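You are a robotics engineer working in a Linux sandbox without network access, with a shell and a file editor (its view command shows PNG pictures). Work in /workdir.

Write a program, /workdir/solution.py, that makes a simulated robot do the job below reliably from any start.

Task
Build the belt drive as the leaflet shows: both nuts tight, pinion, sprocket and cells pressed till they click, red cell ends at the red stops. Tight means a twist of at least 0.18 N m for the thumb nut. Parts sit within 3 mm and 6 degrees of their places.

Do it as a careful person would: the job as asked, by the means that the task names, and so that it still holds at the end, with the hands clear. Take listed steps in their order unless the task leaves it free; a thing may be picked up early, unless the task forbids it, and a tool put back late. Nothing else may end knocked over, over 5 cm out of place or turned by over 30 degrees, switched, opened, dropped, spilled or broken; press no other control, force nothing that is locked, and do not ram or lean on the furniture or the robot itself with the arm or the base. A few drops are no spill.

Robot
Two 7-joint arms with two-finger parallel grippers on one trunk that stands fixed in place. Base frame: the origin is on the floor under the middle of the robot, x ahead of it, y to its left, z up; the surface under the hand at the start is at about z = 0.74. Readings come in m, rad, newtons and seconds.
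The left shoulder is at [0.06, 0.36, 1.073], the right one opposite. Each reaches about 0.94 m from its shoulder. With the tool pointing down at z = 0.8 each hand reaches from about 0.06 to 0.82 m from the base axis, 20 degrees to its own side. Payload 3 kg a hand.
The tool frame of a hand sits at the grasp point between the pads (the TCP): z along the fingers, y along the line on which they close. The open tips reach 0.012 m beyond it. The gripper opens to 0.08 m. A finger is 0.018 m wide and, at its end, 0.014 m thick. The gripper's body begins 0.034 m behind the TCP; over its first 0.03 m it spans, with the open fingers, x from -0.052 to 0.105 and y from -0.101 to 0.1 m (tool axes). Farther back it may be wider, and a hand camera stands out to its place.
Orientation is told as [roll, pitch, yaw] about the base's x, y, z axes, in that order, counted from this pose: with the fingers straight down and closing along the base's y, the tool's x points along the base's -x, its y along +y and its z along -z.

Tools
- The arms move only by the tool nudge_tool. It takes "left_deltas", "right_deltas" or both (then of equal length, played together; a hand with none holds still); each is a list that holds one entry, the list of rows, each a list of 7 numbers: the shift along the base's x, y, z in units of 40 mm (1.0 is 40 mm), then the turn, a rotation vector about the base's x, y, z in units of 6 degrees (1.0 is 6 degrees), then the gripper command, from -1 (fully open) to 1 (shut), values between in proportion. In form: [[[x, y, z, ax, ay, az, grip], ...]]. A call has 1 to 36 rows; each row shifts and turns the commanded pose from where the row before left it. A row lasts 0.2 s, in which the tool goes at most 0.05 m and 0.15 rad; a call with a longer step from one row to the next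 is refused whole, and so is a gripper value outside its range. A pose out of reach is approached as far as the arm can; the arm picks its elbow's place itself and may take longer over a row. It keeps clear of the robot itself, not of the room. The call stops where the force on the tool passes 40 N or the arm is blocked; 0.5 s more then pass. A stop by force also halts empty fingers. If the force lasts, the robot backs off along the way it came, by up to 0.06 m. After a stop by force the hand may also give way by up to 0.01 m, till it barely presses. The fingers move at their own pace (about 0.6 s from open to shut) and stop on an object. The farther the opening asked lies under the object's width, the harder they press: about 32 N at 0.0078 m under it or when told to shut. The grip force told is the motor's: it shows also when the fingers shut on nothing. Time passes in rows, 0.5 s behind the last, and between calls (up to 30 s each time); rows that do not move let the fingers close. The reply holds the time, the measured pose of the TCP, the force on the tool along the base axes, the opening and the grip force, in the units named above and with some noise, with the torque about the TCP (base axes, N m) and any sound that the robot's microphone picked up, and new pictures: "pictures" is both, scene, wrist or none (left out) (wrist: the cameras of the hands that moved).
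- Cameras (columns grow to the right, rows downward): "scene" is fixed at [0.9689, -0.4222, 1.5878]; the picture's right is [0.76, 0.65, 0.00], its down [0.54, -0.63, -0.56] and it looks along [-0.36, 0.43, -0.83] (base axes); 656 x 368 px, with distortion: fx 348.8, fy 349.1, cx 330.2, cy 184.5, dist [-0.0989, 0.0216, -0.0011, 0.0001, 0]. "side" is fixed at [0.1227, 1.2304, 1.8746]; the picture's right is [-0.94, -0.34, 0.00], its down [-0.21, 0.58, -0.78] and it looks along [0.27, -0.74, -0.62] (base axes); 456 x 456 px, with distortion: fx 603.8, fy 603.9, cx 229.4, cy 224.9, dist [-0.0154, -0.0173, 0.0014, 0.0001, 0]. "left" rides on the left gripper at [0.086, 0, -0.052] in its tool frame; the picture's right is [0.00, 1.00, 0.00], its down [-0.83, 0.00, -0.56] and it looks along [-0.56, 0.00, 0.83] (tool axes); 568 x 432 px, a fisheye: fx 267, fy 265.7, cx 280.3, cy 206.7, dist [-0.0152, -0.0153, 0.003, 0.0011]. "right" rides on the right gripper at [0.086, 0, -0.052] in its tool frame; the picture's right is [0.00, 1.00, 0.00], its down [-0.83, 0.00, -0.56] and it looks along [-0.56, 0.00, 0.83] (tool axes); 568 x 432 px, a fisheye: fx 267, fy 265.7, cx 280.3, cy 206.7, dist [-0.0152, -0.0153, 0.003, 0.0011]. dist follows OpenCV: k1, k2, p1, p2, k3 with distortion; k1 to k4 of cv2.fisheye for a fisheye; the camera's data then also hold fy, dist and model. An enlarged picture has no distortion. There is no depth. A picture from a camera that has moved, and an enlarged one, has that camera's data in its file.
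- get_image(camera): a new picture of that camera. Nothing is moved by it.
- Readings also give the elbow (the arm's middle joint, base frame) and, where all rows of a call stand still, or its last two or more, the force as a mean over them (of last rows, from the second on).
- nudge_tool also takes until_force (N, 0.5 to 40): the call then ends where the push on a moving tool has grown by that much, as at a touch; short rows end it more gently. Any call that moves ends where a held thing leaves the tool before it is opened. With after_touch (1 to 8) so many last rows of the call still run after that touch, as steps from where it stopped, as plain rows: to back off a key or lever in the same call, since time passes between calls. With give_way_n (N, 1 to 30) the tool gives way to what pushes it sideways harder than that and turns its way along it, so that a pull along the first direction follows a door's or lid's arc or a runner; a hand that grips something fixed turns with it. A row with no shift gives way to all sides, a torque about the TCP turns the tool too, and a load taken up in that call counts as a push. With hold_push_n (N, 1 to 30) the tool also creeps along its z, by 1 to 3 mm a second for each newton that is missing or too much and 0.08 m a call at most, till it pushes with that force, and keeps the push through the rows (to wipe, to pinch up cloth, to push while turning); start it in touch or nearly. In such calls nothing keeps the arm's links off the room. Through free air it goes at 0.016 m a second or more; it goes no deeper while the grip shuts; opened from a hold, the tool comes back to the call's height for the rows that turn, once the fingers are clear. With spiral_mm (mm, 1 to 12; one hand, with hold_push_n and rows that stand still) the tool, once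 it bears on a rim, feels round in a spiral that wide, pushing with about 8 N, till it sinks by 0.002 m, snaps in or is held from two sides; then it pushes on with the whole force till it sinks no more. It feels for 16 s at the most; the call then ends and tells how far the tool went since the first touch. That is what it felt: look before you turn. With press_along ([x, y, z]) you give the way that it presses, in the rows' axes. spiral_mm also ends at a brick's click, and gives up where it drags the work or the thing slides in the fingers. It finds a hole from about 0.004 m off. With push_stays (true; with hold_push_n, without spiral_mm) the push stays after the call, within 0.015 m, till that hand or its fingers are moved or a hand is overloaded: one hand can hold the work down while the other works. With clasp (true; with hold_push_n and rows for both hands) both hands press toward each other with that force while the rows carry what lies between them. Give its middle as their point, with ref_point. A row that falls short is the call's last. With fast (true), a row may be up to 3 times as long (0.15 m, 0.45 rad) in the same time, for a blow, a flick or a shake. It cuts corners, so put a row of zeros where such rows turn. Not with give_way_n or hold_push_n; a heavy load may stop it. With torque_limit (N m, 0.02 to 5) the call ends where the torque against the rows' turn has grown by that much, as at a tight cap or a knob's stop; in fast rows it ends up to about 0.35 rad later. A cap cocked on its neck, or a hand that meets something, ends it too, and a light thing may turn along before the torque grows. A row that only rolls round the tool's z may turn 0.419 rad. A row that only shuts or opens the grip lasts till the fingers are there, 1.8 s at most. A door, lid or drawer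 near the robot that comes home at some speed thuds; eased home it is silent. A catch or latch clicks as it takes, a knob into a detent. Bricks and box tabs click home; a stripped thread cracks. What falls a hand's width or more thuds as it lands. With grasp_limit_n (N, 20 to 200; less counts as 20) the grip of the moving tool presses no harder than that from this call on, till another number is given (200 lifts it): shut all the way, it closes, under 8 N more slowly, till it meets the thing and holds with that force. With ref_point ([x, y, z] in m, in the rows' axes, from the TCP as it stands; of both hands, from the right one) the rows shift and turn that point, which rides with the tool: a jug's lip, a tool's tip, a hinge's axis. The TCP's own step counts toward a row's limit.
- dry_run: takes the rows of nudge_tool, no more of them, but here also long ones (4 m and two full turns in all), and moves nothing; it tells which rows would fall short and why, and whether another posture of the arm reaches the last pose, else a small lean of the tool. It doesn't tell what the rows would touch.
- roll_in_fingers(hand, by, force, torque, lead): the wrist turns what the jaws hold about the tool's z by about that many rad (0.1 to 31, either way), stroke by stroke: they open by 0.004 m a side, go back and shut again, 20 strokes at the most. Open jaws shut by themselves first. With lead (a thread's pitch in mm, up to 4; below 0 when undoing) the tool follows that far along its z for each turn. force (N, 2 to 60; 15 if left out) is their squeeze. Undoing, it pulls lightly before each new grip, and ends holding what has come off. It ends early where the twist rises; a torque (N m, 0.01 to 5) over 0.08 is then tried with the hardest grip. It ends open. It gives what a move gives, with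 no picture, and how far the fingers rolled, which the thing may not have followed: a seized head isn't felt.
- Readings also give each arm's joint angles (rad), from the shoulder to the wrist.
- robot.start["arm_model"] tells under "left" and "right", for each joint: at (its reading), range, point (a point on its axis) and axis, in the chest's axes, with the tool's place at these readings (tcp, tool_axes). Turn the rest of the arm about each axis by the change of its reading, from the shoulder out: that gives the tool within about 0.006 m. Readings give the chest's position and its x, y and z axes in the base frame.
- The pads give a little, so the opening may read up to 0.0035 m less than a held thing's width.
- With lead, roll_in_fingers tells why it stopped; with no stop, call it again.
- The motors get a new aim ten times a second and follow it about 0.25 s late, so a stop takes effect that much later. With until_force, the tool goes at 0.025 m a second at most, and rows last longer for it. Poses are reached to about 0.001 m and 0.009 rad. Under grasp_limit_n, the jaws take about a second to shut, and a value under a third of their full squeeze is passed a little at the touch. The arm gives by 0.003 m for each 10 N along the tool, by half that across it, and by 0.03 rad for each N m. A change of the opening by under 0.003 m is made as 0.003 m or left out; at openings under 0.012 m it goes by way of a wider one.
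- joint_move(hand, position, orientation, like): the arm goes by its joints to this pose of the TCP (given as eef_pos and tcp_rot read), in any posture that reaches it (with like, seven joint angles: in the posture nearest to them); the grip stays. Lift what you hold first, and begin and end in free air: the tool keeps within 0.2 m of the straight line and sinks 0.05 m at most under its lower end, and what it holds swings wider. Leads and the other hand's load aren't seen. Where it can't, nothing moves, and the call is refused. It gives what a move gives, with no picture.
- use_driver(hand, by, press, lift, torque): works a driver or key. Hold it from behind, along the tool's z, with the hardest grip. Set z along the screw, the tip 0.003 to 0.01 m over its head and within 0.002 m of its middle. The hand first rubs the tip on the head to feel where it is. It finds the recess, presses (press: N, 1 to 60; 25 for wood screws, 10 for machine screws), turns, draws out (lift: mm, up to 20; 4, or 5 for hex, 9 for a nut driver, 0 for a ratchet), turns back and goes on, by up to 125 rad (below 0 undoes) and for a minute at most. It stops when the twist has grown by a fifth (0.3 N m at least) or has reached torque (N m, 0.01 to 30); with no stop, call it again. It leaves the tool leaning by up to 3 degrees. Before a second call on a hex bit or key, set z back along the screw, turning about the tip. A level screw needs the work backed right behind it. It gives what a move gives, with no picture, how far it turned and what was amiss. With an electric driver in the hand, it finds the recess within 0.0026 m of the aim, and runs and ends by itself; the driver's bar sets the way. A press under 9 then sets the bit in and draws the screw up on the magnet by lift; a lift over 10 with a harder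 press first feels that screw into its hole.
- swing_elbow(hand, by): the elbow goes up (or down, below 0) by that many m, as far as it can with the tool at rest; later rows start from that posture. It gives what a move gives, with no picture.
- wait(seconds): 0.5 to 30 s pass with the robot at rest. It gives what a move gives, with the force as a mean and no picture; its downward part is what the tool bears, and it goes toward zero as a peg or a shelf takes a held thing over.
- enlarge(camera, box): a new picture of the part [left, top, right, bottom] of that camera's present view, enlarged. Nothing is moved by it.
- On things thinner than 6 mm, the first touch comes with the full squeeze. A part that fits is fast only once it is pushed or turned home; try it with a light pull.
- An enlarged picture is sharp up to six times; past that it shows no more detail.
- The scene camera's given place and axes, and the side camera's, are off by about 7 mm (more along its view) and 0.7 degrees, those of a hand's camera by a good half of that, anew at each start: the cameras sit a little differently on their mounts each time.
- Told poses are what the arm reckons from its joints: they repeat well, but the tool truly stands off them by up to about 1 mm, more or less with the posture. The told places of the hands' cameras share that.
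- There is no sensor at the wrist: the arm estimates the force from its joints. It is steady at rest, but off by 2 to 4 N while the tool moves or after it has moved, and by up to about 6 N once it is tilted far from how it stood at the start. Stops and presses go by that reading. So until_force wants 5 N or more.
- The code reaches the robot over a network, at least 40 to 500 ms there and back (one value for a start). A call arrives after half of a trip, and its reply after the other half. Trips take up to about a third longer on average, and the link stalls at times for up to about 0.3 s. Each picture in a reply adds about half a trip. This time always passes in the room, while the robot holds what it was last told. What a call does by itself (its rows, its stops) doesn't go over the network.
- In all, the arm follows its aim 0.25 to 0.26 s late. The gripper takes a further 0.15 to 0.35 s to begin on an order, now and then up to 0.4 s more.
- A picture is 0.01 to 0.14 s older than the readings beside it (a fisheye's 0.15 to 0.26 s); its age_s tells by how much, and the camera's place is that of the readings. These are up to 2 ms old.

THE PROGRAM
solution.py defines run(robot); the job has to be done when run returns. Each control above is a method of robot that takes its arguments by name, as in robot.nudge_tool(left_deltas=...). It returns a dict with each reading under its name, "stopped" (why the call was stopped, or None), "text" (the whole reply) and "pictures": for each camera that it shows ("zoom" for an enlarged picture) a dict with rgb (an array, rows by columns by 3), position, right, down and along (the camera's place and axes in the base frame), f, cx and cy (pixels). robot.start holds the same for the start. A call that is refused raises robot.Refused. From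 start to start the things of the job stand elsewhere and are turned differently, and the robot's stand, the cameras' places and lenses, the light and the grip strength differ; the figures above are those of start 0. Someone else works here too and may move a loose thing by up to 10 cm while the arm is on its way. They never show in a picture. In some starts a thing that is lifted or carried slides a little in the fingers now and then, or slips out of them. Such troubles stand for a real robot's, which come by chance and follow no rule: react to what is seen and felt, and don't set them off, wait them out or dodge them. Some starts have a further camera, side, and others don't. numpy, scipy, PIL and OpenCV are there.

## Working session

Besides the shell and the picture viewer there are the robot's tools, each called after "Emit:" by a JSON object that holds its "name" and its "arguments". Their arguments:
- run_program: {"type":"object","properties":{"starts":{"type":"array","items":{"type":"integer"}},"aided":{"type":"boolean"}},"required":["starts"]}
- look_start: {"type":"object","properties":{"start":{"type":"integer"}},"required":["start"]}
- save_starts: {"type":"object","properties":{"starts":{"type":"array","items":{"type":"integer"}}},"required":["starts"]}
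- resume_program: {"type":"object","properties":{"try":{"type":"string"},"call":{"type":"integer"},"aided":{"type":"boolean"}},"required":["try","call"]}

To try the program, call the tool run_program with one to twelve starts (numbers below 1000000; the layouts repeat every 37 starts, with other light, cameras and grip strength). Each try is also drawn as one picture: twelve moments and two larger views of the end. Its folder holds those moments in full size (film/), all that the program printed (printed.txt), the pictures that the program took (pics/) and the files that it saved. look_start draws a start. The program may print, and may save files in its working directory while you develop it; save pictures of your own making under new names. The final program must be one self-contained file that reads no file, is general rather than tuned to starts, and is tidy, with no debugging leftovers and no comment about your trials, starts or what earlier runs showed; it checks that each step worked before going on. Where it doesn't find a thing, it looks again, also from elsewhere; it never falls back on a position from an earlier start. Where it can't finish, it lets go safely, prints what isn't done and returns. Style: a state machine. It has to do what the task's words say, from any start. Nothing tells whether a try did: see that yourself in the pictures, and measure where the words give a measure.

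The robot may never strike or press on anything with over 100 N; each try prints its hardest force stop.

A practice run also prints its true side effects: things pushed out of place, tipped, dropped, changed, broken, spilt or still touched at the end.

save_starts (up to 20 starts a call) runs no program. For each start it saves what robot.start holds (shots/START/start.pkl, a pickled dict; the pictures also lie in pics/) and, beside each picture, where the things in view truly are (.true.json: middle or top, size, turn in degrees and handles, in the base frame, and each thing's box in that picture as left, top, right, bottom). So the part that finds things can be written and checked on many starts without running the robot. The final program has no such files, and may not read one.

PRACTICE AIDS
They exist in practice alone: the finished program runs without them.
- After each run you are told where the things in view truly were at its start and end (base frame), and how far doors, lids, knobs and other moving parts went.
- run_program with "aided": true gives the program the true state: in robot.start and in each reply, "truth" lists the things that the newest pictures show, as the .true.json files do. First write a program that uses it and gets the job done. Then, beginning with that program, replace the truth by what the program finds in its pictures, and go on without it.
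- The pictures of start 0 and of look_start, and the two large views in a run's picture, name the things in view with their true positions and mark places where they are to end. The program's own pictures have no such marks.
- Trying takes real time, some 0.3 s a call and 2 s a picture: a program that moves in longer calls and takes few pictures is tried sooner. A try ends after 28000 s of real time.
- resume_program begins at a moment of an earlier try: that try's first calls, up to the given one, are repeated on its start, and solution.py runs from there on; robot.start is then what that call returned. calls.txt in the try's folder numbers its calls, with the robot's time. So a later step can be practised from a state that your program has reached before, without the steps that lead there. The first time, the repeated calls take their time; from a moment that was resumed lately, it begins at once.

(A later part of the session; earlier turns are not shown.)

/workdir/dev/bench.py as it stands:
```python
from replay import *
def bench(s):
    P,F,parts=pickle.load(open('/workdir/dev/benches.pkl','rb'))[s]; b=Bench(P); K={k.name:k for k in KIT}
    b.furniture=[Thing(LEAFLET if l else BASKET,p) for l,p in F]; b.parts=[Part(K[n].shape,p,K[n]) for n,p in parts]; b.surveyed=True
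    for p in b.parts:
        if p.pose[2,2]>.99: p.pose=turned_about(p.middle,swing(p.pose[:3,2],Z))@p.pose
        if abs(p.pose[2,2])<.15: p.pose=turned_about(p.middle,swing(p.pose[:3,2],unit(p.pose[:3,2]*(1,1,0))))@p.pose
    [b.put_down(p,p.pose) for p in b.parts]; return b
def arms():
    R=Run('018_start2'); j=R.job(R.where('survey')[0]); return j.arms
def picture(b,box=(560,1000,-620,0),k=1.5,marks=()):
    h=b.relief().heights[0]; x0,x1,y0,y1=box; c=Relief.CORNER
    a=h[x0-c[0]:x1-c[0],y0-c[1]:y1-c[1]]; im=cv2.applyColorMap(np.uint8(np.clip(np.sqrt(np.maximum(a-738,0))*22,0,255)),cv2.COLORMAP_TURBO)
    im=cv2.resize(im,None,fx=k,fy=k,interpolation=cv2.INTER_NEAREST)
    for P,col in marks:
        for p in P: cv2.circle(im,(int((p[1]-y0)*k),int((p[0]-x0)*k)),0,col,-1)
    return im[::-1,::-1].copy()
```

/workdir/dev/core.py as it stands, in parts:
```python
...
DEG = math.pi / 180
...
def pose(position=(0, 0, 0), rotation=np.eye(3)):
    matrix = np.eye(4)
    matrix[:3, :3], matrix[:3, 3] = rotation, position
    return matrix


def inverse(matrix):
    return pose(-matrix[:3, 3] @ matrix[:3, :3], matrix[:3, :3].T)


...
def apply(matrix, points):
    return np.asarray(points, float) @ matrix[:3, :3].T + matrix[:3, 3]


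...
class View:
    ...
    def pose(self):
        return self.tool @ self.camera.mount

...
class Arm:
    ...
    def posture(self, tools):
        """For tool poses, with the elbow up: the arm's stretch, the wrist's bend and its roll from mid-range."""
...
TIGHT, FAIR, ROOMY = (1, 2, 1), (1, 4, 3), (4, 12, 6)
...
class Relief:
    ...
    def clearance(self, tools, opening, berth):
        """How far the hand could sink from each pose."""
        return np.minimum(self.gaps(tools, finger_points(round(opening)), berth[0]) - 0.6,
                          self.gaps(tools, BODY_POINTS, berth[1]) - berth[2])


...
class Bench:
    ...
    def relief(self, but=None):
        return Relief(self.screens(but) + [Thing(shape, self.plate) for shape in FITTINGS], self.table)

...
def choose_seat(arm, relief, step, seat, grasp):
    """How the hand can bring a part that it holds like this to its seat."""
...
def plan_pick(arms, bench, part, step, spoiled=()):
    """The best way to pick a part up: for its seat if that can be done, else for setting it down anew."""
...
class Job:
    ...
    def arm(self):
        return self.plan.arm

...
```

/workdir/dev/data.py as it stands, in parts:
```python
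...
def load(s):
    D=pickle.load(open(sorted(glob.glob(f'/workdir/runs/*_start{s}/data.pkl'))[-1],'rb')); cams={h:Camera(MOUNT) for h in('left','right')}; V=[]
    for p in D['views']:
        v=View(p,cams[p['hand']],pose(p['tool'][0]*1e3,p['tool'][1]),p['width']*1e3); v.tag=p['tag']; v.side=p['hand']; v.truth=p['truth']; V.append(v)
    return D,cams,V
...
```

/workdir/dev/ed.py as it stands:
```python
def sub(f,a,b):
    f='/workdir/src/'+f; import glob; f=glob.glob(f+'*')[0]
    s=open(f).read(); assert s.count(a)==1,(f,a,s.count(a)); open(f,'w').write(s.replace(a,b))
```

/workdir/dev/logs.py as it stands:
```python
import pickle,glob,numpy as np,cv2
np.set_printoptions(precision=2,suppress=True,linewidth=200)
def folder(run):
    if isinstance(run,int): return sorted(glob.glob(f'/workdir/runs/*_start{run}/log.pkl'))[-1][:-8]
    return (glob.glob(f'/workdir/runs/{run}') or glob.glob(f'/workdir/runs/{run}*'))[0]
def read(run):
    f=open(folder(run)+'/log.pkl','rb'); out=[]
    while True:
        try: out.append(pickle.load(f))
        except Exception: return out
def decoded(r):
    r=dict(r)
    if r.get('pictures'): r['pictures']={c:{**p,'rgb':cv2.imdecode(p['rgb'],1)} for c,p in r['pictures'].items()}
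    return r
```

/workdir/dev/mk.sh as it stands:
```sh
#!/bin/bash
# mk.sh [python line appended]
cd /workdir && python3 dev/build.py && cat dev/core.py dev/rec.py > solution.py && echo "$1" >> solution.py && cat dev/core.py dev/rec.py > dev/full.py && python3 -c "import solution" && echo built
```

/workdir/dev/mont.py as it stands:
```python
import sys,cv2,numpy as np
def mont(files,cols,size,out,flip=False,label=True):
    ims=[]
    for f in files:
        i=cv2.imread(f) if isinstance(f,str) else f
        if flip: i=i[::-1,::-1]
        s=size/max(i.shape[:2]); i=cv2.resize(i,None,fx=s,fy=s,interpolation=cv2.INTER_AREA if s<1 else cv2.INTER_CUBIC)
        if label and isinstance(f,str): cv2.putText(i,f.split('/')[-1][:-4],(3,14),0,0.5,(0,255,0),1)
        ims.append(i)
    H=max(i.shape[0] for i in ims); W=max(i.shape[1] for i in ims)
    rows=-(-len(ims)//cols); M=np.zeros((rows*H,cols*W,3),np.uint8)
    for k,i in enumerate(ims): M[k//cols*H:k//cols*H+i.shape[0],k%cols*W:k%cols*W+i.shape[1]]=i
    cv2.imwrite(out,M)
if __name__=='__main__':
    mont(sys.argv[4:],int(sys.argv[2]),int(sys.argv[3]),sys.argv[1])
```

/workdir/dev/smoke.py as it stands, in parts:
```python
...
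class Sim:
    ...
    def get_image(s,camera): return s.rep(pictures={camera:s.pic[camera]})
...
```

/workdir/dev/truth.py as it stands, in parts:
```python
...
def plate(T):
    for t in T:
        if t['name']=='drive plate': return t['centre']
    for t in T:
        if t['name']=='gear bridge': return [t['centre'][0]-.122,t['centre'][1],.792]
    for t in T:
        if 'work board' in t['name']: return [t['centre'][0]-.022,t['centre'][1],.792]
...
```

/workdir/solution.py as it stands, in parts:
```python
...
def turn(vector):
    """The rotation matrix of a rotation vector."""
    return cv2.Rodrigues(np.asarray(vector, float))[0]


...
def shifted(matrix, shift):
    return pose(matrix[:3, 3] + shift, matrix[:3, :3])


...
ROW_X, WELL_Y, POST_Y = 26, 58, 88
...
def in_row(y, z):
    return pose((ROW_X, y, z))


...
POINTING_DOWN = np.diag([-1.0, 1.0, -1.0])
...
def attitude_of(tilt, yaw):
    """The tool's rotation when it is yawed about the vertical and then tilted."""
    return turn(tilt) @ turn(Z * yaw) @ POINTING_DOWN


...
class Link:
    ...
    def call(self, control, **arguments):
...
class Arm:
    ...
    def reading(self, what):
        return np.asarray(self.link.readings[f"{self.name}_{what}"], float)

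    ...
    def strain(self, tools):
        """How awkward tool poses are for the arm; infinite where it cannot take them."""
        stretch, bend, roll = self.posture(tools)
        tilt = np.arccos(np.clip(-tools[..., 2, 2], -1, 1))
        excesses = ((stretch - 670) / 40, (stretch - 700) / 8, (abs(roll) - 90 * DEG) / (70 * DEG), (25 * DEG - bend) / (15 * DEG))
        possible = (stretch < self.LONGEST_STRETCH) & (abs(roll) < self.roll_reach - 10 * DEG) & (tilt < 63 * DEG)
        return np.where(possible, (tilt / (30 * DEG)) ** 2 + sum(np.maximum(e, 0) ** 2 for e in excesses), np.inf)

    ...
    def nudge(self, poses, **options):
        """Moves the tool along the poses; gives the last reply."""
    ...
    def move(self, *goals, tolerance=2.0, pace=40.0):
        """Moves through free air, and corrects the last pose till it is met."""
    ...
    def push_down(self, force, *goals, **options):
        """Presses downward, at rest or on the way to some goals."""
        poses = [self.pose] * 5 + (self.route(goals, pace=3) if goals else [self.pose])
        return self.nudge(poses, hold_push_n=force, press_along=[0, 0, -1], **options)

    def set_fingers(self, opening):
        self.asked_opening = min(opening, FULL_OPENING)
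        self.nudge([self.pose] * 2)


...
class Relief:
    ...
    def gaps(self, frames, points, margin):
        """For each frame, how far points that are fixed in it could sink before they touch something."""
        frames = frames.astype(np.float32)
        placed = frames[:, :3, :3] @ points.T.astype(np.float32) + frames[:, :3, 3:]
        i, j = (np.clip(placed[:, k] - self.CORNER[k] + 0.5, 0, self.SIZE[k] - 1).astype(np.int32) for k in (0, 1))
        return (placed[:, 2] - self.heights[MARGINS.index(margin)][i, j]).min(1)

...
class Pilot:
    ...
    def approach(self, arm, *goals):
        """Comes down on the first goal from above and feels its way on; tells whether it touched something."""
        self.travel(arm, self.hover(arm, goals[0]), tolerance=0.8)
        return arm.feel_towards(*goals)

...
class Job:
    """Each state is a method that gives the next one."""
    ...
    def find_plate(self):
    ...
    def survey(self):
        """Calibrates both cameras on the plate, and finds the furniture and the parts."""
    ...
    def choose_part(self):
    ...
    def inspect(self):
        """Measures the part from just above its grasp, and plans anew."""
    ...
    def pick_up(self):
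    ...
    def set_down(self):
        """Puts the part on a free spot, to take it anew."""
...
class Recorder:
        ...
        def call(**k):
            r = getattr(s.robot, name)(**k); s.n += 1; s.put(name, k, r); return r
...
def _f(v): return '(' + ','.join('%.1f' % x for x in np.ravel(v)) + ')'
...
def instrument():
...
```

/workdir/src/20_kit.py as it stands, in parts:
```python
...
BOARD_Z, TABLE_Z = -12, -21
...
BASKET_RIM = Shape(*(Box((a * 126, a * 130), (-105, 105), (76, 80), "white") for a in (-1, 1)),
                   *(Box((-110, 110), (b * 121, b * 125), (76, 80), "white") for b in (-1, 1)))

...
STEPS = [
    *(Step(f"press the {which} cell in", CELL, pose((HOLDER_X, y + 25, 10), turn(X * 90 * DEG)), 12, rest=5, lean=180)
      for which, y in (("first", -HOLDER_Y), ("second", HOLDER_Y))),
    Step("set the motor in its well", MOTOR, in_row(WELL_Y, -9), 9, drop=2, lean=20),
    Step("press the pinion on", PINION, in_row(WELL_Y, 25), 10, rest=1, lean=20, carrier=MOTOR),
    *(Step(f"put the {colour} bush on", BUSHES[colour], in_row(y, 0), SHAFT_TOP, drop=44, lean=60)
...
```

```bash
sleep 60; cat /tmp/r1.txt /tmp/r2.txt
```

```text
018_start0 0 d (-0.2,0.8) missing [] [] ['(224.1,-48.8)', '(119.8,-496.8)']
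018_start19 19 d (-0.0,-1.0) missing [] [] ['(220.2,-22.4)', '(120.8,-497.2)']
018_start2 2 d (0.6,0.7) missing [] [] ['(226.0,104.5)', '(120.6,-496.5)']
018_start32 32 d (-0.5,0.4) missing [] [] ['(219.8,-11.3)', '(125.5,-496.5)']
019_start1 1 d (1.0,-1.3) missing [] ['thumb nut 6 (tilt 2/0)', 'yellow bush 5 (tilt 1/0)'] ['(209.9,-41.4)', '(122.2,-496.8)']
019_start16 16 d (0.6,0.1) missing [] [] ['(218.4,-30.4)', '(120.9,-497.0)']
019_start17 17 d (-0.0,0.3) missing [] [] ['(217.0,-7.2)', '(120.3,-496.3)']
019_start24 24 d (-0.0,-0.3) missing [] ['cell 6 (tilt 88/69)'] ['(220.5,0.8)', '(120.2,-497.2)']
019_start4 4 d (1.0,0.1) missing [] [] ['(217.3,2.1)', '(120.9,-496.6)']
019_start5 5 d (-0.2,-0.3) missing [] [] ['(213.6,-0.3)', '(120.9,-497.3)']
019_start8 8 d (-1.1,0.6) missing [] [] ['(215.1,5.7)', '(120.1,-496.5)']
020_start122 11 d (-0.4,1.3) missing [] [] ['(212.3,-1.6)', '(120.6,-495.3)']
020_start123 12 d (-0.2,0.2) missing [] [] ['(203.2,-2.6)', '(121.0,-496.7)']
020_start124 13 d (0.2,-0.9) missing [] ['cell 4 (tilt 88/0)'] ['(226.7,92.7)', '(120.6,-497.0)']
020_start125 14 d (-0.5,-0.1) missing [] [] ['(203.4,32.2)', '(122.3,-492.2)']
020_start129 18 d (-1.0,1.3) missing [] [] ['(225.9,13.7)', '(120.7,-496.1)']
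020_start131 20 d (-0.5,-0.3) missing [] [] ['(218.8,17.8)', '(120.6,-496.8)']
020_start132 21 d (0.2,0.0) missing [] [] ['(200.9,121.1)', '(120.3,-497.2)']
020_start133 22 d (1.2,-0.6) missing [] [] ['(208.5,-76.9)', '(120.1,-497.2)']
021_start136 25 d (0.1,0.5) missing [] [] ['(213.4,15.4)', '(121.4,-496.4)']
021_start137 26 d (0.4,0.2) missing [] [] ['(225.4,-11.8)', '(125.2,-496.8)']
021_start138 27 d (-0.1,0.3) missing [] [] ['(213.5,-14.5)', '(121.1,-496.8)']
```

```bash
cd /workdir/dev && sleep 200; tail -n +12 /tmp/r1.txt; tail -n +12 /tmp/r2.txt; pgrep -f resurvey
```

```text
019_start9 9 d (-0.2,-0.1) missing [] [] ['(202.6,-120.8)', '(120.2,-497.2)']
020_start114 3 d (1.4,-0.2) missing [] [] ['(228.2,34.7)', '(125.1,-497.3)']
020_start117 6 d (-0.9,2.1) missing [] ['white bush 526 (tilt 52/0)', 'yellow bush 4 (tilt 1/0)'] ['(216.4,-13.7)', '(122.1,-495.3)']
020_start118 7 d (-0.6,0.5) missing [] [] ['(221.1,-26.0)', '(120.3,-496.6)']
021_start140 29 d (-1.3,1.2) missing [] [] ['(213.5,-100.0)', '(121.0,-496.0)']
021_start142 31 d (-0.4,-0.5) missing [] [] ['(218.1,7.0)', '(119.4,-492.5)']
021_start144 33 d (-0.2,-1.1) missing [] [] ['(207.6,-10.7)', '(120.1,-497.2)']
021_start145 34 d (-0.3,-0.2) missing [] [] ['(199.9,-68.3)', '(120.2,-496.6)']
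8609
8610
```

```bash
cd /workdir/dev && sleep 45; python3 - <<'E'
from ed import sub
sub('20_kit','''(b * 121, b * 125), (76, 80)''','''(b * 117.5, b * 121.5), (76, 80)''')
from replay import *
B=pickle.load(open('benches.pkl','rb'))
for s in range(37):
    if os.path.exists(f'/tmp/bench_{s}.pkl') and s!=6: B[s]=pickle.load(open(f'/tmp/bench_{s}.pkl','rb'))
    P,F,parts=B[s]; B[s]=(P,[(l,p if l else P@pose((121,-493,TABLE_Z))) for l,p in F],parts)
    if abs(P[2,3]-761)>.1: B[s][0][2,3]=761
pickle.dump(B,open('benches.pkl','wb'))
E
./mk.sh; cat > t_all.py <<'E'
from bench import *
A=arms()
for s in map(int,sys.argv[1:]):
    b=bench(s); t0=time.process_time()
    for st in STEPS:
        parts=[p for p in b.parts if p.kind is st.kind and not p.fitted]
        if not parts: print(s,'MISSING',st.title); continue
        pl=min((plan_pick(A,b,p,st) for p in parts),key=lambda p:p.cost); p=pl.part
        if pl.cost>9:
            msg='%2d %-11s %s axis %s cost %.1f'%(s,st.kind.name,F_(apply(inverse(b.plate),p.middle).round()).replace('.0',''),F_(p.pose[:3,2]),pl.cost)
            if pl.arm:
                r=b.relief(but=p); cl=[min(r.clearance(pl.pick[None],o,B)[0] for o in (pl.grasp.opening,pl.grasp.width))>0 for B in (FAIR,ROOMY)]
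                msg+=' %s lean %.0f skew %.0f tilt %.0f st %.0f %s %s'%(pl.arm.name[0],pl.grasp.lean,pl.grasp.skew/DEG,180-T_(pl.pick),pl.arm.posture(pl.pick)[0],('TIGHT','fair','')[sum(cl)],'' if choose_seat(pl.arm,r,st,b.plate@st.seat,pl.grasp).tool is not None else 'stage')
            print(msg,flush=True)
        p.pose=b.plate@st.seat; p.fitted=True
E
export OMP_NUM_THREADS=1; (python3 t_all.py $(seq 0 18) > /tmp/r1.txt 2>&1 & python3 t_all.py $(seq 19 36) > /tmp/r2.txt 2>&1; wait); cat /tmp/r1.txt /tmp/r2.txt
```

```text
built
 0 cell        (160,-327,-5) axis (0.9,0.4,0.0) cost 22.1 r lean inf skew 0 tilt 38 st 662 fair stage
 0 cell        (220,-224,-16) axis (0.1,1.0,-0.0) cost inf
 1 cell        (135,-338,-5) axis (-0.9,0.4,-0.0) cost 21.3 r lean inf skew 14 tilt 30 st 697  stage
 1 cell        (206,-188,-16) axis (0.0,-1.0,-0.0) cost inf
 4 cell        (101,-331,-5) axis (-1.0,-0.1,-0.0) cost 18.5 r lean inf skew 0 tilt 30 st 641  stage
 4 cell        (41,-156,-5) axis (0.5,-0.9,0.0) cost 19.9 r lean inf skew 14 tilt 8 st 583  stage
 5 cell        (191,-217,-15) axis (-0.7,-0.7,0.0) cost inf
 5 thumb nut   (175,216,-9) axis (0.8,-0.1,0.6) cost 29.5 l lean -60 skew 0 tilt 14 st 691  stage
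 5 thumb nut   (175,104,-9) axis (0.8,-0.2,0.6) cost 32.1 l lean -60 skew 0 tilt 7 st 700  stage
 6 cell        (32,-218,-5) axis (1.0,0.1,-0.0) cost 17.9 r lean inf skew 0 tilt 0 st 565  stage
 7 thumb nut   (153,150,-5) axis (0.0,-0.0,1.0) cost 13.3 l lean -10 skew 0 tilt 10 st 683  stage
 9 cell        (76,-147,-5) axis (0.4,0.9,-0.0) cost 18.5 r lean inf skew 0 tilt 0 st 612  stage
 9 cell        (150,-327,-5) axis (1.0,-0.3,0.0) cost inf
 9 motor       (-161,9,-7) axis (-1.0,0.0,-0.0) cost 18.0 l lean -40 skew 0 tilt 50 st 492  stage
 9 bridge      (122,-0,0) axis (0.0,0.0,1.0) cost 9.2 r lean 40 skew 0 tilt 40 st 648 fair 
 9 thumb nut   (179,194,-13) axis (-0.0,-0.0,1.0) cost 15.2 l lean -10 skew 0 tilt 10 st 698 fair stage
10 cell        (9,-313,-5) axis (0.9,0.3,-0.0) cost 15.0 r lean -60 skew 40 tilt 30 st 595 fair 
10 thumb nut   (180,156,-14) axis (0.0,0.0,1.0) cost 14.1 l lean 20 skew 0 tilt 20 st 686  stage
11 cell        (194,-151,-14) axis (0.4,-0.9,0.0) cost 22.8 r lean inf skew -14 tilt 15 st 704 fair stage
12 cell        (177,-271,-14) axis (-0.1,-1.0,-0.0) cost inf
12 motor       (-171,178,-7) axis (-1.0,-0.1,-0.0) cost 17.9 l lean -45 skew 0 tilt 45 st 360  stage
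13 cell        (183,-173,-14) axis (-0.0,1.0,0.0) cost 18.3 r lean inf skew 0 tilt 15 st 690  stage
14 cell        (131,-314,-5) axis (1.0,-0.0,-0.0) cost 19.2 r lean inf skew 0 tilt 30 st 665  stage
14 thumb nut   (138,169,-5) axis (0.0,-0.0,1.0) cost 13.2 l lean -10 skew 0 tilt 10 st 666  stage
15 cell        (104,-339,-5) axis (1.0,-0.3,-0.0) cost 20.0 r lean inf skew 0 tilt 30 st 667 fair stage
15 motor       (-158,187,-7) axis (-1.0,-0.0,0.0) cost 18.0 l lean -40 skew 0 tilt 50 st 385  stage
15 thumb nut   (41,135,-4) axis (-0.0,0.0,1.0) cost 14.7 l lean 10 skew 0 tilt 10 st 624 fair stage
16 cell        (135,-322,-5) axis (-0.0,-1.0,-0.0) cost 12.2 r lean -100 skew 0 tilt 10 st 664 TIGHT 
16 yellow bush (184,-33,-16) axis (-1.0,0.2,0.0) cost inf
18 cell        (164,-295,-5) axis (-1.0,0.1,-0.0) cost 11.6 r lean -60 skew -48 tilt 30 st 660  
18 thumb nut   (186,130,-14) axis (-0.0,0.0,1.0) cost 13.6 l lean -10 skew 0 tilt 10 st 694  stage
20 cell        (35,-337,-5) axis (1.0,-0.0,-0.0) cost 19.1 r lean inf skew 0 tilt 30 st 575  stage
20 thumb nut   (156,205,-5) axis (-0.0,-0.0,1.0) cost 13.2 l lean -10 skew 0 tilt 10 st 670  stage
21 cell        (227,-341,-14) axis (0.6,0.8,-0.0) cost inf
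22 cell        (136,-315,-5) axis (0.5,-0.9,0.0) cost 13.7 r lean 110 skew -40 tilt 20 st 688 TIGHT 
23 cell        (73,-165,-5) axis (0.1,-1.0,0.0) cost 19.7 r lean inf skew 0 tilt 8 st 656  stage
23 blue bush   (188,91,-11) axis (1.0,-0.0,-0.0) cost 13.9 l lean -50 skew -20 tilt 41 st 649 fair 
24 cell        (209,-333,-18) axis (-0.4,-0.9,0.0) cost inf
24 thumb nut   (185,100,-13) axis (-0.0,-0.0,1.0) cost 15.3 l lean 30 skew 0 tilt 30 st 692  stage
27 cell        (186,-293,-14) axis (-0.0,-1.0,-0.0) cost inf
28 cell        (197,-192,-14) axis (-0.3,0.9,-0.0) cost 21.1 r lean inf skew 0 tilt 15 st 694 fair stage
28 blue bush   (188,183,-14) axis (-1.0,0.1,0.0) cost 11.5 l lean -50 skew 0 tilt 40 st 630 fair 
29 cell        (87,-335,-5) axis (-1.0,0.1,0.0) cost 20.0 r lean inf skew 0 tilt 30 st 707  stage
29 motor       (-167,78,-7) axis (-1.0,-0.0,0.0) cost 18.0 l lean -45 skew 0 tilt 45 st 431  stage
29 bridge      (121,-1,1) axis (0.0,0.0,1.0) cost 10.8 l lean 50 skew 0 tilt 50 st 705 fair 
30 cell        (92,-319,-5) axis (0.7,-0.7,0.0) cost 22.0 r lean 120 skew -20 tilt 30 st 593 fair stage
30 blue bush   (190,162,-15) axis (-1.0,0.0,-0.0) cost 10.8 l lean -60 skew 0 tilt 30 st 663 fair 
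30 thumb nut   (126,149,-4) axis (0.0,-0.0,1.0) cost 13.2 l lean -10 skew 0 tilt 10 st 660  stage
31 cell        (59,-326,-5) axis (0.7,0.7,0.0) cost 12.7 r lean -60 skew 32 tilt 30 st 635  
31 white gear  (176,-285,-7) axis (0.3,-0.0,1.0) cost inf
32 thumb nut   (179,111,-13) axis (0.0,0.0,1.0) cost 15.1 l lean -10 skew 0 tilt 10 st 693 fair stage
33 cell        (105,-310,-5) axis (0.9,-0.5,0.0) cost 12.0 r lean -90 skew -48 tilt 0 st 630 fair 
33 cell        (125,-152,-5) axis (-0.5,0.9,-0.0) cost 18.1 r lean inf skew 0 tilt 8 st 660  stage
33 white gear  (186,-294,-9) axis (0.2,-0.0,1.0) cost inf
34 cell        (111,-283,-5) axis (1.0,0.1,-0.0) cost 20.3 r lean inf skew 14 tilt 8 st 639  stage
34 bridge      (122,-1,1) axis (-0.0,-0.0,1.0) cost 9.2 r lean 40 skew 0 tilt 40 st 655 fair 
35 cell        (83,-321,-5) axis (0.9,-0.3,-0.0) cost 12.5 r lean 120 skew -48 tilt 30 st 603 fair 
36 cell        (124,-184,-5) axis (0.2,-1.0,0.0) cost 20.1 r lean inf skew -14 tilt 0 st 674  stage
36 motor       (-161,212,-7) axis (-1.0,-0.0,-0.0) cost 18.0 l lean -40 skew 0 tilt 50 st 358  stage
36 bridge      (121,-0,0) axis (-0.0,-0.0,1.0) cost 9.3 r lean 40 skew 0 tilt 40 st 666 fair 
```

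```bash
cd /workdir/dev && cat > e4.py <<'E'
from ed import sub
sub('55_bench','''        gap = self.relief(but=part).gaps(pose()[None], lowest, 1)[0]
        shift = -gap * Z * (abs(gap) < 3.5)
''','''        gaps = self.relief(but=part).gaps(np.array([pose(point) for point in lowest]), np.zeros((1, 3)), 1)
        shift = -min(gaps[abs(gaps) < 4.5], default=0.0) * Z
''')
E
python3 e4.py; cat > exp1.py <<'E'

def truth_of(job, arm, name, near_to):
    t = [x for x in job.link.robot.get_image(camera=arm.name)['truth'] if x['name'] == name]
    return min(t, key=lambda x: np.linalg.norm(np.array(x['centre']) * 1e3 - near_to))
def drag_trials(job):
    job.choose_part(); job.inspect(); job.pick_up(); job.set_down(); arm = job.arm; part = job.bench.parts.pop()
    c = part.middle; arm.move(shifted(arm.pose, 40 * Z))
    for lean, roll, cross, way, force, opening, dist in TRIALS:
        t = truth_of(job, arm, 'cell', c); c = np.array(t['centre']) * 1e3; h = t['yaw'] * DEG
        att = [turn(Z * (h + (cross + 90 + f) * DEG)) @ turn(X * roll * s * DEG) @ turn(Y * lean * s * DEG) @ POINTING_DOWN for f in (0, 180) for s in (1, -1)]
        tools = []
        for a in att:
            e = -np.sign(a[2].round(6)) * ((9, 0, 12) if lean >= roll else (0, 14, 12)); tools.append(pose(c + 7 * Z - a @ e, a))
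        tools = np.array(tools); T = tools[np.argmin(arm.strain(tools) + 50 * (job.bench.relief().clearance(tools, 0, FAIR) < 0))]
        arm.set_fingers(opening); d = turn(Z * (h + way * DEG)) @ X * dist
        job.pilot.approach(arm, shifted(T, 15 * Z), shifted(T, 2 * Z))
        arm.push_down(force); p0 = arm.pose[:3, 3]
        arm.push_down(force, shifted(arm.pose, d)); p1 = arm.pose[:3, 3]; F = arm.reading('force')
        arm.move(shifted(arm.pose, 40 * Z), pace=10, tolerance=5)
        u = truth_of(job, arm, 'cell', c); R = turn(-Z * h)
        print('  TRIAL', (lean, roll, cross, way, force, opening), 'z0 %.1f' % (p0[2] - T[2, 3]), 'hand', _f(R @ (p1 - p0)), 'cell', _f(R @ (np.array(u['centre']) * 1e3 - c)), 'dyaw', u['yaw'] - t['yaw'], 'F', _f(R @ F))
TRIALS = [(0,0,90,0,8,1,30),(0,0,0,180,8,1,30),(30,0,90,0,8,1,30),(30,0,90,180,8,1,30),(30,0,45,0,8,1,30),(30,0,0,180,8,1,30),(0,20,0,0,8,1,30),(0,20,0,180,8,1,30),
  (20,10,60,0,8,1,30),(20,10,60,180,8,1,30),(0,0,90,90,8,1,20),(0,20,0,-90,8,1,20),(30,0,45,45,8,1,30),(30,0,45,-135,8,1,30),(20,0,90,0,8,7,30),(20,0,60,180,8,7,30),(30,0,90,0,5,1,30),(30,0,90,180,5,1,30)]
def twist2(job):
    arm = job.arms[0]; y = POST_Y
    tools = np.array([job.bench.plate @ in_row(y, 79) @ pose(rotation=attitude_of(0 * Z, a * DEG)) for a in (90, -90, 0)]); T = tools[arm.strain(tools).argmin()]
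    yaw = lambda: truth_of(job, arm, 'thumb nut', T[:3, 3])['yaw']
    arm.set_fingers(36); job.pilot.approach(arm, shifted(T, 25 * Z), T); m0 = arm.reading('moment')[2]; print('  open', yaw(), m0); arm.set_fingers(0); y0 = arm.reading('tcp_rot')[2]
    for i in range(22):
        r = job.link.call('wait', seconds=0.6)
        print('  TW', i, 'hand %.1f' % ((arm.reading('tcp_rot')[2] - y0) / DEG), 'nut', yaw(), 'M', _f(100 * arm.reading('moment')), 'F', _f(arm.reading('force')), 'grip', arm.reading('grasp_force'))
        if arm.reading('moment')[2] - m0 > .55: break
        r = arm.nudge([arm.pose, arm.pose @ pose(rotation=turn(Z * 1.5 * DEG))])
        if 'heard' in r['text']: print('  ', r['text'][-200:]); break
    arm.set_fingers(36); print('  after', yaw()); arm.move(shifted(arm.pose, 30 * Z))
def run(robot):
    rec = Recorder(robot); instrument(); job = Job(rec); key = round(robot.start['left_eef_pos'][0], 4)
    if key in DRAGKEYS:
        job.find_plate(); job.survey(); drag_trials(job)
    else:
        job.steps = [STEPS[10], STEPS[11]]; job.run(job.find_plate); twist2(job)
E
K=$(python3 -c "
from logs import *
print([round(read(n)[0][2]['left_eef_pos'][0],4) for n in ('021_start137','020_start117','020_start121','021_start136')])"); echo $K; ./mk.sh && cat exp1.py >> ../solution.py && echo "DRAGKEYS=$K[:1]" >> ../solution.py && cd .. && python3 -c "import solution"
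```

```text
[0.5768, 0.5908, 0.5634, 0.5929]
built
```

```bash
cd /workdir && ls && wc -l src/* dev/*.py && tail -5 solution.py && cat dev/exp1.py
```

```text
dev
pics
runs
shots
solution.py
src
start0
    20 src/00_head.py
   185 src/10_geometry.py
   203 src/20_kit.py
   138 src/30_camera.py
    91 src/40_fit.py
   149 src/45_search.py
   200 src/50_arm.py
    53 src/53_relief.py
   184 src/55_bench.py
   258 src/60_plan.py
    91 src/65_pilot.py
   369 src/70_job.py
    17 dev/bench.py
     3 dev/build.py
    14 dev/calls.py
    22 dev/collect.py
  1941 dev/core.py
    47 dev/data.py
    20 dev/dbg.py
    16 dev/dbg2.py
    58 dev/e1.py
    66 dev/e2.py
    16 dev/e3.py
     6 dev/e4.py
     3 dev/ed.py
    41 dev/exp1.py
  2052 dev/full.py
    13 dev/kin.py
    14 dev/logs.py
    79 dev/meas.py
    15 dev/mont.py
    22 dev/ortho.py
    38 dev/parts_meas.py
    41 dev/plate_meas.py
   111 dev/rec.py
    24 dev/replay.py
    25 dev/resurvey.py
    46 dev/smoke.py
    40 dev/surv.py
    15 dev/t_all.py
    29 dev/t_brute.py
     9 dev/t_cal.py
    14 dev/t_cal2.py
    12 dev/t_cal3.py
    11 dev/t_cal4.py
    10 dev/t_cand.py
    46 dev/t_col.py
     9 dev/t_d.py
    33 dev/t_fix.py
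    19 dev/t_i.py
     6 dev/t_look.py
    21 dev/t_motor.py
    19 dev/t_odds.py
    29 dev/t_plan.py
    15 dev/t_search.py
    17 dev/t_tight.py
    23 dev/truth.py
    48 dev/xl.py
  7116 total
    if key in DRAGKEYS:
        job.find_plate(); job.survey(); drag_trials(job)
    else:
        job.steps = [STEPS[10], STEPS[11]]; job.run(job.find_plate); twist2(job)
DRAGKEYS=[0.5768, 0.5908, 0.5634, 0.5929][:1]

def truth_of(job, arm, name, near_to):
    t = [x for x in job.link.robot.get_image(camera=arm.name)['truth'] if x['name'] == name]
    return min(t, key=lambda x: np.linalg.norm(np.array(x['centre']) * 1e3 - near_to))
def drag_trials(job):
    job.choose_part(); job.inspect(); job.pick_up(); job.set_down(); arm = job.arm; part = job.bench.parts.pop()
    c = part.middle; arm.move(shifted(arm.pose, 40 * Z))
    for lean, roll, cross, way, force, opening, dist in TRIALS:
        t = truth_of(job, arm, 'cell', c); c = np.array(t['centre']) * 1e3; h = t['yaw'] * DEG
        att = [turn(Z * (h + (cross + 90 + f) * DEG)) @ turn(X * roll * s * DEG) @ turn(Y * lean * s * DEG) @ POINTING_DOWN for f in (0, 180) for s in (1, -1)]
        tools = []
        for a in att:
            e = -np.sign(a[2].round(6)) * ((9, 0, 12) if lean >= roll else (0, 14, 12)); tools.append(pose(c + 7 * Z - a @ e, a))
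        tools = np.array(tools); T = tools[np.argmin(arm.strain(tools) + 50 * (job.bench.relief().clearance(tools, 0, FAIR) < 0))]
        arm.set_fingers(opening); d = turn(Z * (h + way * DEG)) @ X * dist
        job.pilot.approach(arm, shifted(T, 15 * Z), shifted(T, 2 * Z))
        arm.push_down(force); p0 = arm.pose[:3, 3]
        arm.push_down(force, shifted(arm.pose, d)); p1 = arm.pose[:3, 3]; F = arm.reading('force')
        arm.move(shifted(arm.pose, 40 * Z), pace=10, tolerance=5)
        u = truth_of(job, arm, 'cell', c); R = turn(-Z * h)
        print('  TRIAL', (lean, roll, cross, way, force, opening), 'z0 %.1f' % (p0[2] - T[2, 3]), 'hand', _f(R @ (p1 - p0)), 'cell', _f(R @ (np.array(u['centre']) * 1e3 - c)), 'dyaw', u['yaw'] - t['yaw'], 'F', _f(R @ F))
TRIALS = [(0,0,90,0,8,1,30),(0,0,0,180,8,1,30),(30,0,90,0,8,1,30),(30,0,90,180,8,1,30),(30,0,45,0,8,1,30),(30,0,0,180,8,1,30),(0,20,0,0,8,1,30),(0,20,0,180,8,1,30),
  (20,10,60,0,8,1,30),(20,10,60,180,8,1,30),(0,0,90,90,8,1,20),(0,20,0,-90,8,1,20),(30,0,45,45,8,1,30),(30,0,45,-135,8,1,30),(20,0,90,0,8,7,30),(20,0,60,180,8,7,30),(30,0,90,0,5,1,30),(30,0,90,180,5,1,30)]
def twist2(job):
    arm = job.arms[0]; y = POST_Y
    tools = np.array([job.bench.plate @ in_row(y, 79) @ pose(rotation=attitude_of(0 * Z, a * DEG)) for a in (90, -90, 0)]); T = tools[arm.strain(tools).argmin()]
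    yaw = lambda: truth_of(job, arm, 'thumb nut', T[:3, 3])['yaw']
    arm.set_fingers(36); job.pilot.approach(arm, shifted(T, 25 * Z), T); m0 = arm.reading('moment')[2]; print('  open', yaw(), m0); arm.set_fingers(0); y0 = arm.reading('tcp_rot')[2]
    for i in range(22):
        r = job.link.call('wait', seconds=0.6)
        print('  TW', i, 'hand %.1f' % ((arm.reading('tcp_rot')[2] - y0) / DEG), 'nut', yaw(), 'M', _f(100 * arm.reading('moment')), 'F', _f(arm.reading('force')), 'grip', arm.reading('grasp_force'))
        if arm.reading('moment')[2] - m0 > .55: break
        r = arm.nudge([arm.pose, arm.pose @ pose(rotation=turn(Z * 1.5 * DEG))])
        if 'heard' in r['text']: print('  ', r['text'][-200:]); break
    arm.set_fingers(36); print('  after', yaw()); arm.move(shifted(arm.pose, 30 * Z))
def run(robot):
    rec = Recorder(robot); instrument(); job = Job(rec); key = round(robot.start['left_eef_pos'][0], 4)
    if key in DRAGKEYS:
        job.find_plate(); job.survey(); drag_trials(job)
    else:
        job.steps = [STEPS[10], STEPS[11]]; job.run(job.find_plate); twist2(job)
```

Emit:
{"name": "run_program", "arguments": {"starts": [137,117,121,136], "aided": true}}

```text
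start 137: the program ran to its end; ended at 413 s after 254 calls; force stops 1, the hardest at 40 N; side effects: none; picture: runs/022_start137/film.png
truly, at the start (base frame, m): can motor middle [0.436, 0.146, 0.762], turned -113.0 degrees; white bush middle [0.701, 0.368, 0.762], turned -40.0 degrees; white gear middle [0.821, -0.254, 0.757], turned 77.0 degrees; yellow bush middle [0.844, -0.034, 0.757], turned 109.0 degrees; yellow gear middle [0.823, -0.172, 0.757], turned -4.0 degrees; blue bush middle [0.764, 0.202, 0.77], turned -161.0 degrees; blue gear middle [0.529, -0.176, 0.765], turned 68.0 degrees; gear bridge middle [0.78, 0.043, 0.761], turned -90.0 degrees; motor pinion middle [0.595, 0.268, 0.762], turned -90.0 degrees; thumb nut middle [0.824, 0.202, 0.756], turned 31.0 degrees; thumb nut middle [0.708, 0.251, 0.756], turned -133.0 degrees; chain sprocket middle [0.599, -0.263, 0.756], turned 62.0 degrees; cell middle [0.799, -0.1, 0.756], turned -62.0 degrees; cell middle [0.673, -0.239, 0.756], turned 120.0 degrees; drive plate middle [0.658, 0.043, 0.792], turned -90.0 degrees; belt drive work board middle [0.68, 0.043, 0.751], turned -90.0 degrees
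truly, at the end (base frame, m): can motor middle [0.436, 0.146, 0.762], turned -113.0 degrees; white bush middle [0.701, 0.369, 0.762], turned -40.0 degrees; white gear middle [0.821, -0.253, 0.757], turned 77.0 degrees; yellow bush middle [0.844, -0.034, 0.757], turned 109.0 degrees; yellow gear middle [0.823, -0.171, 0.757], turned -4.0 degrees; blue bush middle [0.764, 0.203, 0.77], turned -161.0 degrees; blue gear middle [0.529, -0.175, 0.765], turned 68.0 degrees; gear bridge middle [0.78, 0.044, 0.761], turned -90.0 degrees; motor pinion middle [0.595, 0.269, 0.762], turned -90.0 degrees; thumb nut middle [0.824, 0.203, 0.756], turned 31.0 degrees; thumb nut middle [0.708, 0.252, 0.756], turned -133.0 degrees; chain sprocket middle [0.599, -0.262, 0.756], turned 62.0 degrees; cell middle [0.641, -0.154, 0.756], turned -114.0 degrees; cell middle [0.673, -0.238, 0.756], turned 120.0 degrees; drive plate middle [0.659, 0.044, 0.792], turned -90.0 degrees; belt drive work board middle [0.68, 0.044, 0.751], turned -90.0 degrees

start 117: the program ran to its end; ended at 421 s after 204 calls; force stops 0; side effects: none; picture: runs/022_start117/film.png
truly, at the start (base frame, m): can motor middle [0.516, 0.16, 0.762], turned -88.0 degrees; white bush middle [0.577, 0.349, 0.753], turned -41.0 degrees; white gear middle [0.803, -0.248, 0.757], turned -100.0 degrees; yellow bush middle [0.823, -0.01, 0.766], turned -102.0 degrees; yellow gear middle [0.68, -0.177, 0.765], turned -90.0 degrees; blue bush middle [0.692, 0.134, 0.77], turned 36.0 degrees; blue gear middle [0.595, -0.177, 0.774], turned -90.0 degrees; gear bridge middle [0.78, -0.007, 0.761], turned -90.0 degrees; motor pinion middle [0.595, 0.218, 0.762], turned -90.0 degrees; thumb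 nut middle [0.702, 0.176, 0.756], turned 102.0 degrees; thumb nut middle [0.805, 0.194, 0.756], turned -64.0 degrees; chain sprocket middle [0.526, -0.269, 0.754], turned -24.0 degrees; cell middle [0.691, -0.226, 0.756], turned 5.0 degrees; cell middle [0.725, -0.305, 0.756], turned -90.0 degrees; drive plate middle [0.658, -0.007, 0.792], turned -90.0 degrees; belt drive work board middle [0.68, -0.007, 0.751], turned -90.0 degrees
truly, at the end (base frame, m): can motor middle [0.516, 0.16, 0.762], turned -88.0 degrees; white bush middle [0.577, 0.349, 0.753], turned -41.0 degrees; white gear middle [0.803, -0.248, 0.757], turned -100.0 degrees; yellow bush middle [0.823, -0.01, 0.766], turned -102.0 degrees; yellow gear middle [0.68, -0.177, 0.765], turned -90.0 degrees; blue bush middle [0.692, 0.134, 0.77], turned 36.0 degrees; blue gear middle [0.595, -0.177, 0.774], turned -90.0 degrees; gear bridge middle [0.683, -0.006, 0.819], turned -90.0 degrees; motor pinion middle [0.595, 0.218, 0.762], turned -90.0 degrees; thumb nut middle [0.683, 0.082, 0.829], turned 76.0 degrees; thumb nut middle [0.805, 0.194, 0.756], turned -64.0 degrees; chain sprocket middle [0.526, -0.269, 0.753], turned -24.0 degrees; cell middle [0.691, -0.226, 0.756], turned 5.0 degrees; cell middle [0.725, -0.305, 0.756], turned -90.0 degrees; drive plate middle [0.657, -0.006, 0.792], turned -90.0 degrees; belt drive work board middle [0.68, -0.007, 0.751], turned -90.0 degrees

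start 121: the program ran to its end; ended at 438 s after 211 calls; force stops 0; side effects: none; picture: runs/022_start121/film.png
truly, at the start (base frame, m): can motor middle [0.489, 0.12, 0.762], turned -6.0 degrees; white bush middle [0.611, 0.25, 0.762], turned 115.0 degrees; white gear middle [0.68, -0.312, 0.765], turned -90.0 degrees; yellow bush middle [0.665, 0.079, 0.766], turned -102.0 degrees; yellow gear middle [0.68, -0.227, 0.765], turned -90.0 degrees; blue bush middle [0.794, 0.158, 0.77], turned -58.0 degrees; blue gear middle [0.542, -0.221, 0.766], turned 123.0 degrees; gear bridge middle [0.78, -0.057, 0.761], turned -90.0 degrees; motor pinion middle [0.595, 0.168, 0.762], turned -90.0 degrees; thumb nut middle [0.776, 0.104, 0.756], turned -100.0 degrees; thumb nut middle [0.84, 0.101, 0.747], turned 144.0 degrees; chain sprocket middle [0.579, -0.352, 0.756], turned -45.0 degrees; cell middle [0.798, -0.276, 0.756], turned -38.0 degrees; cell middle [0.667, -0.37, 0.756], turned 20.0 degrees; drive plate middle [0.658, -0.057, 0.792], turned -90.0 degrees; belt drive work board middle [0.68, -0.057, 0.751], turned -90.0 degrees
truly, at the end (base frame, m): can motor middle [0.489, 0.12, 0.762], turned -6.0 degrees; white bush middle [0.611, 0.25, 0.762], turned 115.0 degrees; white gear middle [0.68, -0.312, 0.765], turned -90.0 degrees; yellow bush middle [0.665, 0.079, 0.766], turned -102.0 degrees; yellow gear middle [0.68, -0.227, 0.765], turned -90.0 degrees; blue bush middle [0.794, 0.158, 0.77], turned -58.0 degrees; blue gear middle [0.542, -0.221, 0.766], turned 123.0 degrees; gear bridge middle [0.684, -0.056, 0.819], turned -90.0 degrees; motor pinion middle [0.595, 0.168, 0.762], turned -90.0 degrees; thumb nut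 middle [0.684, 0.032, 0.829], turned -130.0 degrees; thumb nut middle [0.84, 0.101, 0.747], turned 144.0 degrees; chain sprocket middle [0.579, -0.352, 0.756], turned -45.0 degrees; cell middle [0.798, -0.276, 0.756], turned -38.0 degrees; cell middle [0.667, -0.37, 0.756], turned 20.0 degrees; drive plate middle [0.658, -0.056, 0.792], turned -90.0 degrees; belt drive work board middle [0.68, -0.057, 0.751], turned -90.0 degrees

start 136: the program ran to its end; ended at 469 s after 210 calls; force stops 0; side effects: none; picture: runs/022_start136/film.png
truly, at the start (base frame, m): can motor middle [0.476, 0.085, 0.762], turned 42.0 degrees; white bush middle [0.761, 0.309, 0.762], turned 62.0 degrees; white gear middle [0.68, -0.212, 0.765], turned -90.0 degrees; yellow bush middle [0.838, -0.049, 0.757], turned -167.0 degrees; yellow gear middle [0.704, -0.107, 0.761], turned 117.0 degrees; blue bush middle [0.746, 0.222, 0.77], turned 157.0 degrees; blue gear middle [0.514, -0.145, 0.762], turned 101.0 degrees; gear bridge middle [0.78, 0.043, 0.761], turned -90.0 degrees; motor pinion middle [0.595, 0.268, 0.762], turned -90.0 degrees; thumb nut middle [0.73, 0.183, 0.756], turned -22.0 degrees; thumb nut middle [0.73, 0.268, 0.756], turned -90.0 degrees; chain sprocket middle [0.576, -0.268, 0.756], turned 172.0 degrees; cell middle [0.746, -0.17, 0.759], turned -64.0 degrees; cell middle [0.678, -0.281, 0.756], turned 115.0 degrees; drive plate middle [0.658, 0.043, 0.792], turned -90.0 degrees; belt drive work board middle [0.68, 0.043, 0.751], turned -90.0 degrees
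truly, at the end (base frame, m): can motor middle [0.476, 0.085, 0.762], turned 42.0 degrees; white bush middle [0.761, 0.309, 0.762], turned 62.0 degrees; white gear middle [0.68, -0.212, 0.765], turned -90.0 degrees; yellow bush middle [0.838, -0.049, 0.757], turned -167.0 degrees; yellow gear middle [0.704, -0.107, 0.761], turned 117.0 degrees; blue bush middle [0.746, 0.222, 0.77], turned 157.0 degrees; blue gear middle [0.513, -0.145, 0.762], turned 101.0 degrees; gear bridge middle [0.684, 0.044, 0.819], turned -91.0 degrees; motor pinion middle [0.595, 0.268, 0.762], turned -90.0 degrees; thumb nut middle [0.684, 0.132, 0.829], turned -43.0 degrees; thumb nut middle [0.73, 0.268, 0.756], turned -90.0 degrees; chain sprocket middle [0.576, -0.268, 0.756], turned 172.0 degrees; cell middle [0.746, -0.17, 0.759], turned -64.0 degrees; cell middle [0.678, -0.281, 0.756], turned 115.0 degrees; drive plate middle [0.658, 0.044, 0.792], turned -90.0 degrees; belt drive work board middle [0.68, 0.043, 0.751], turned -90.0 degrees
```

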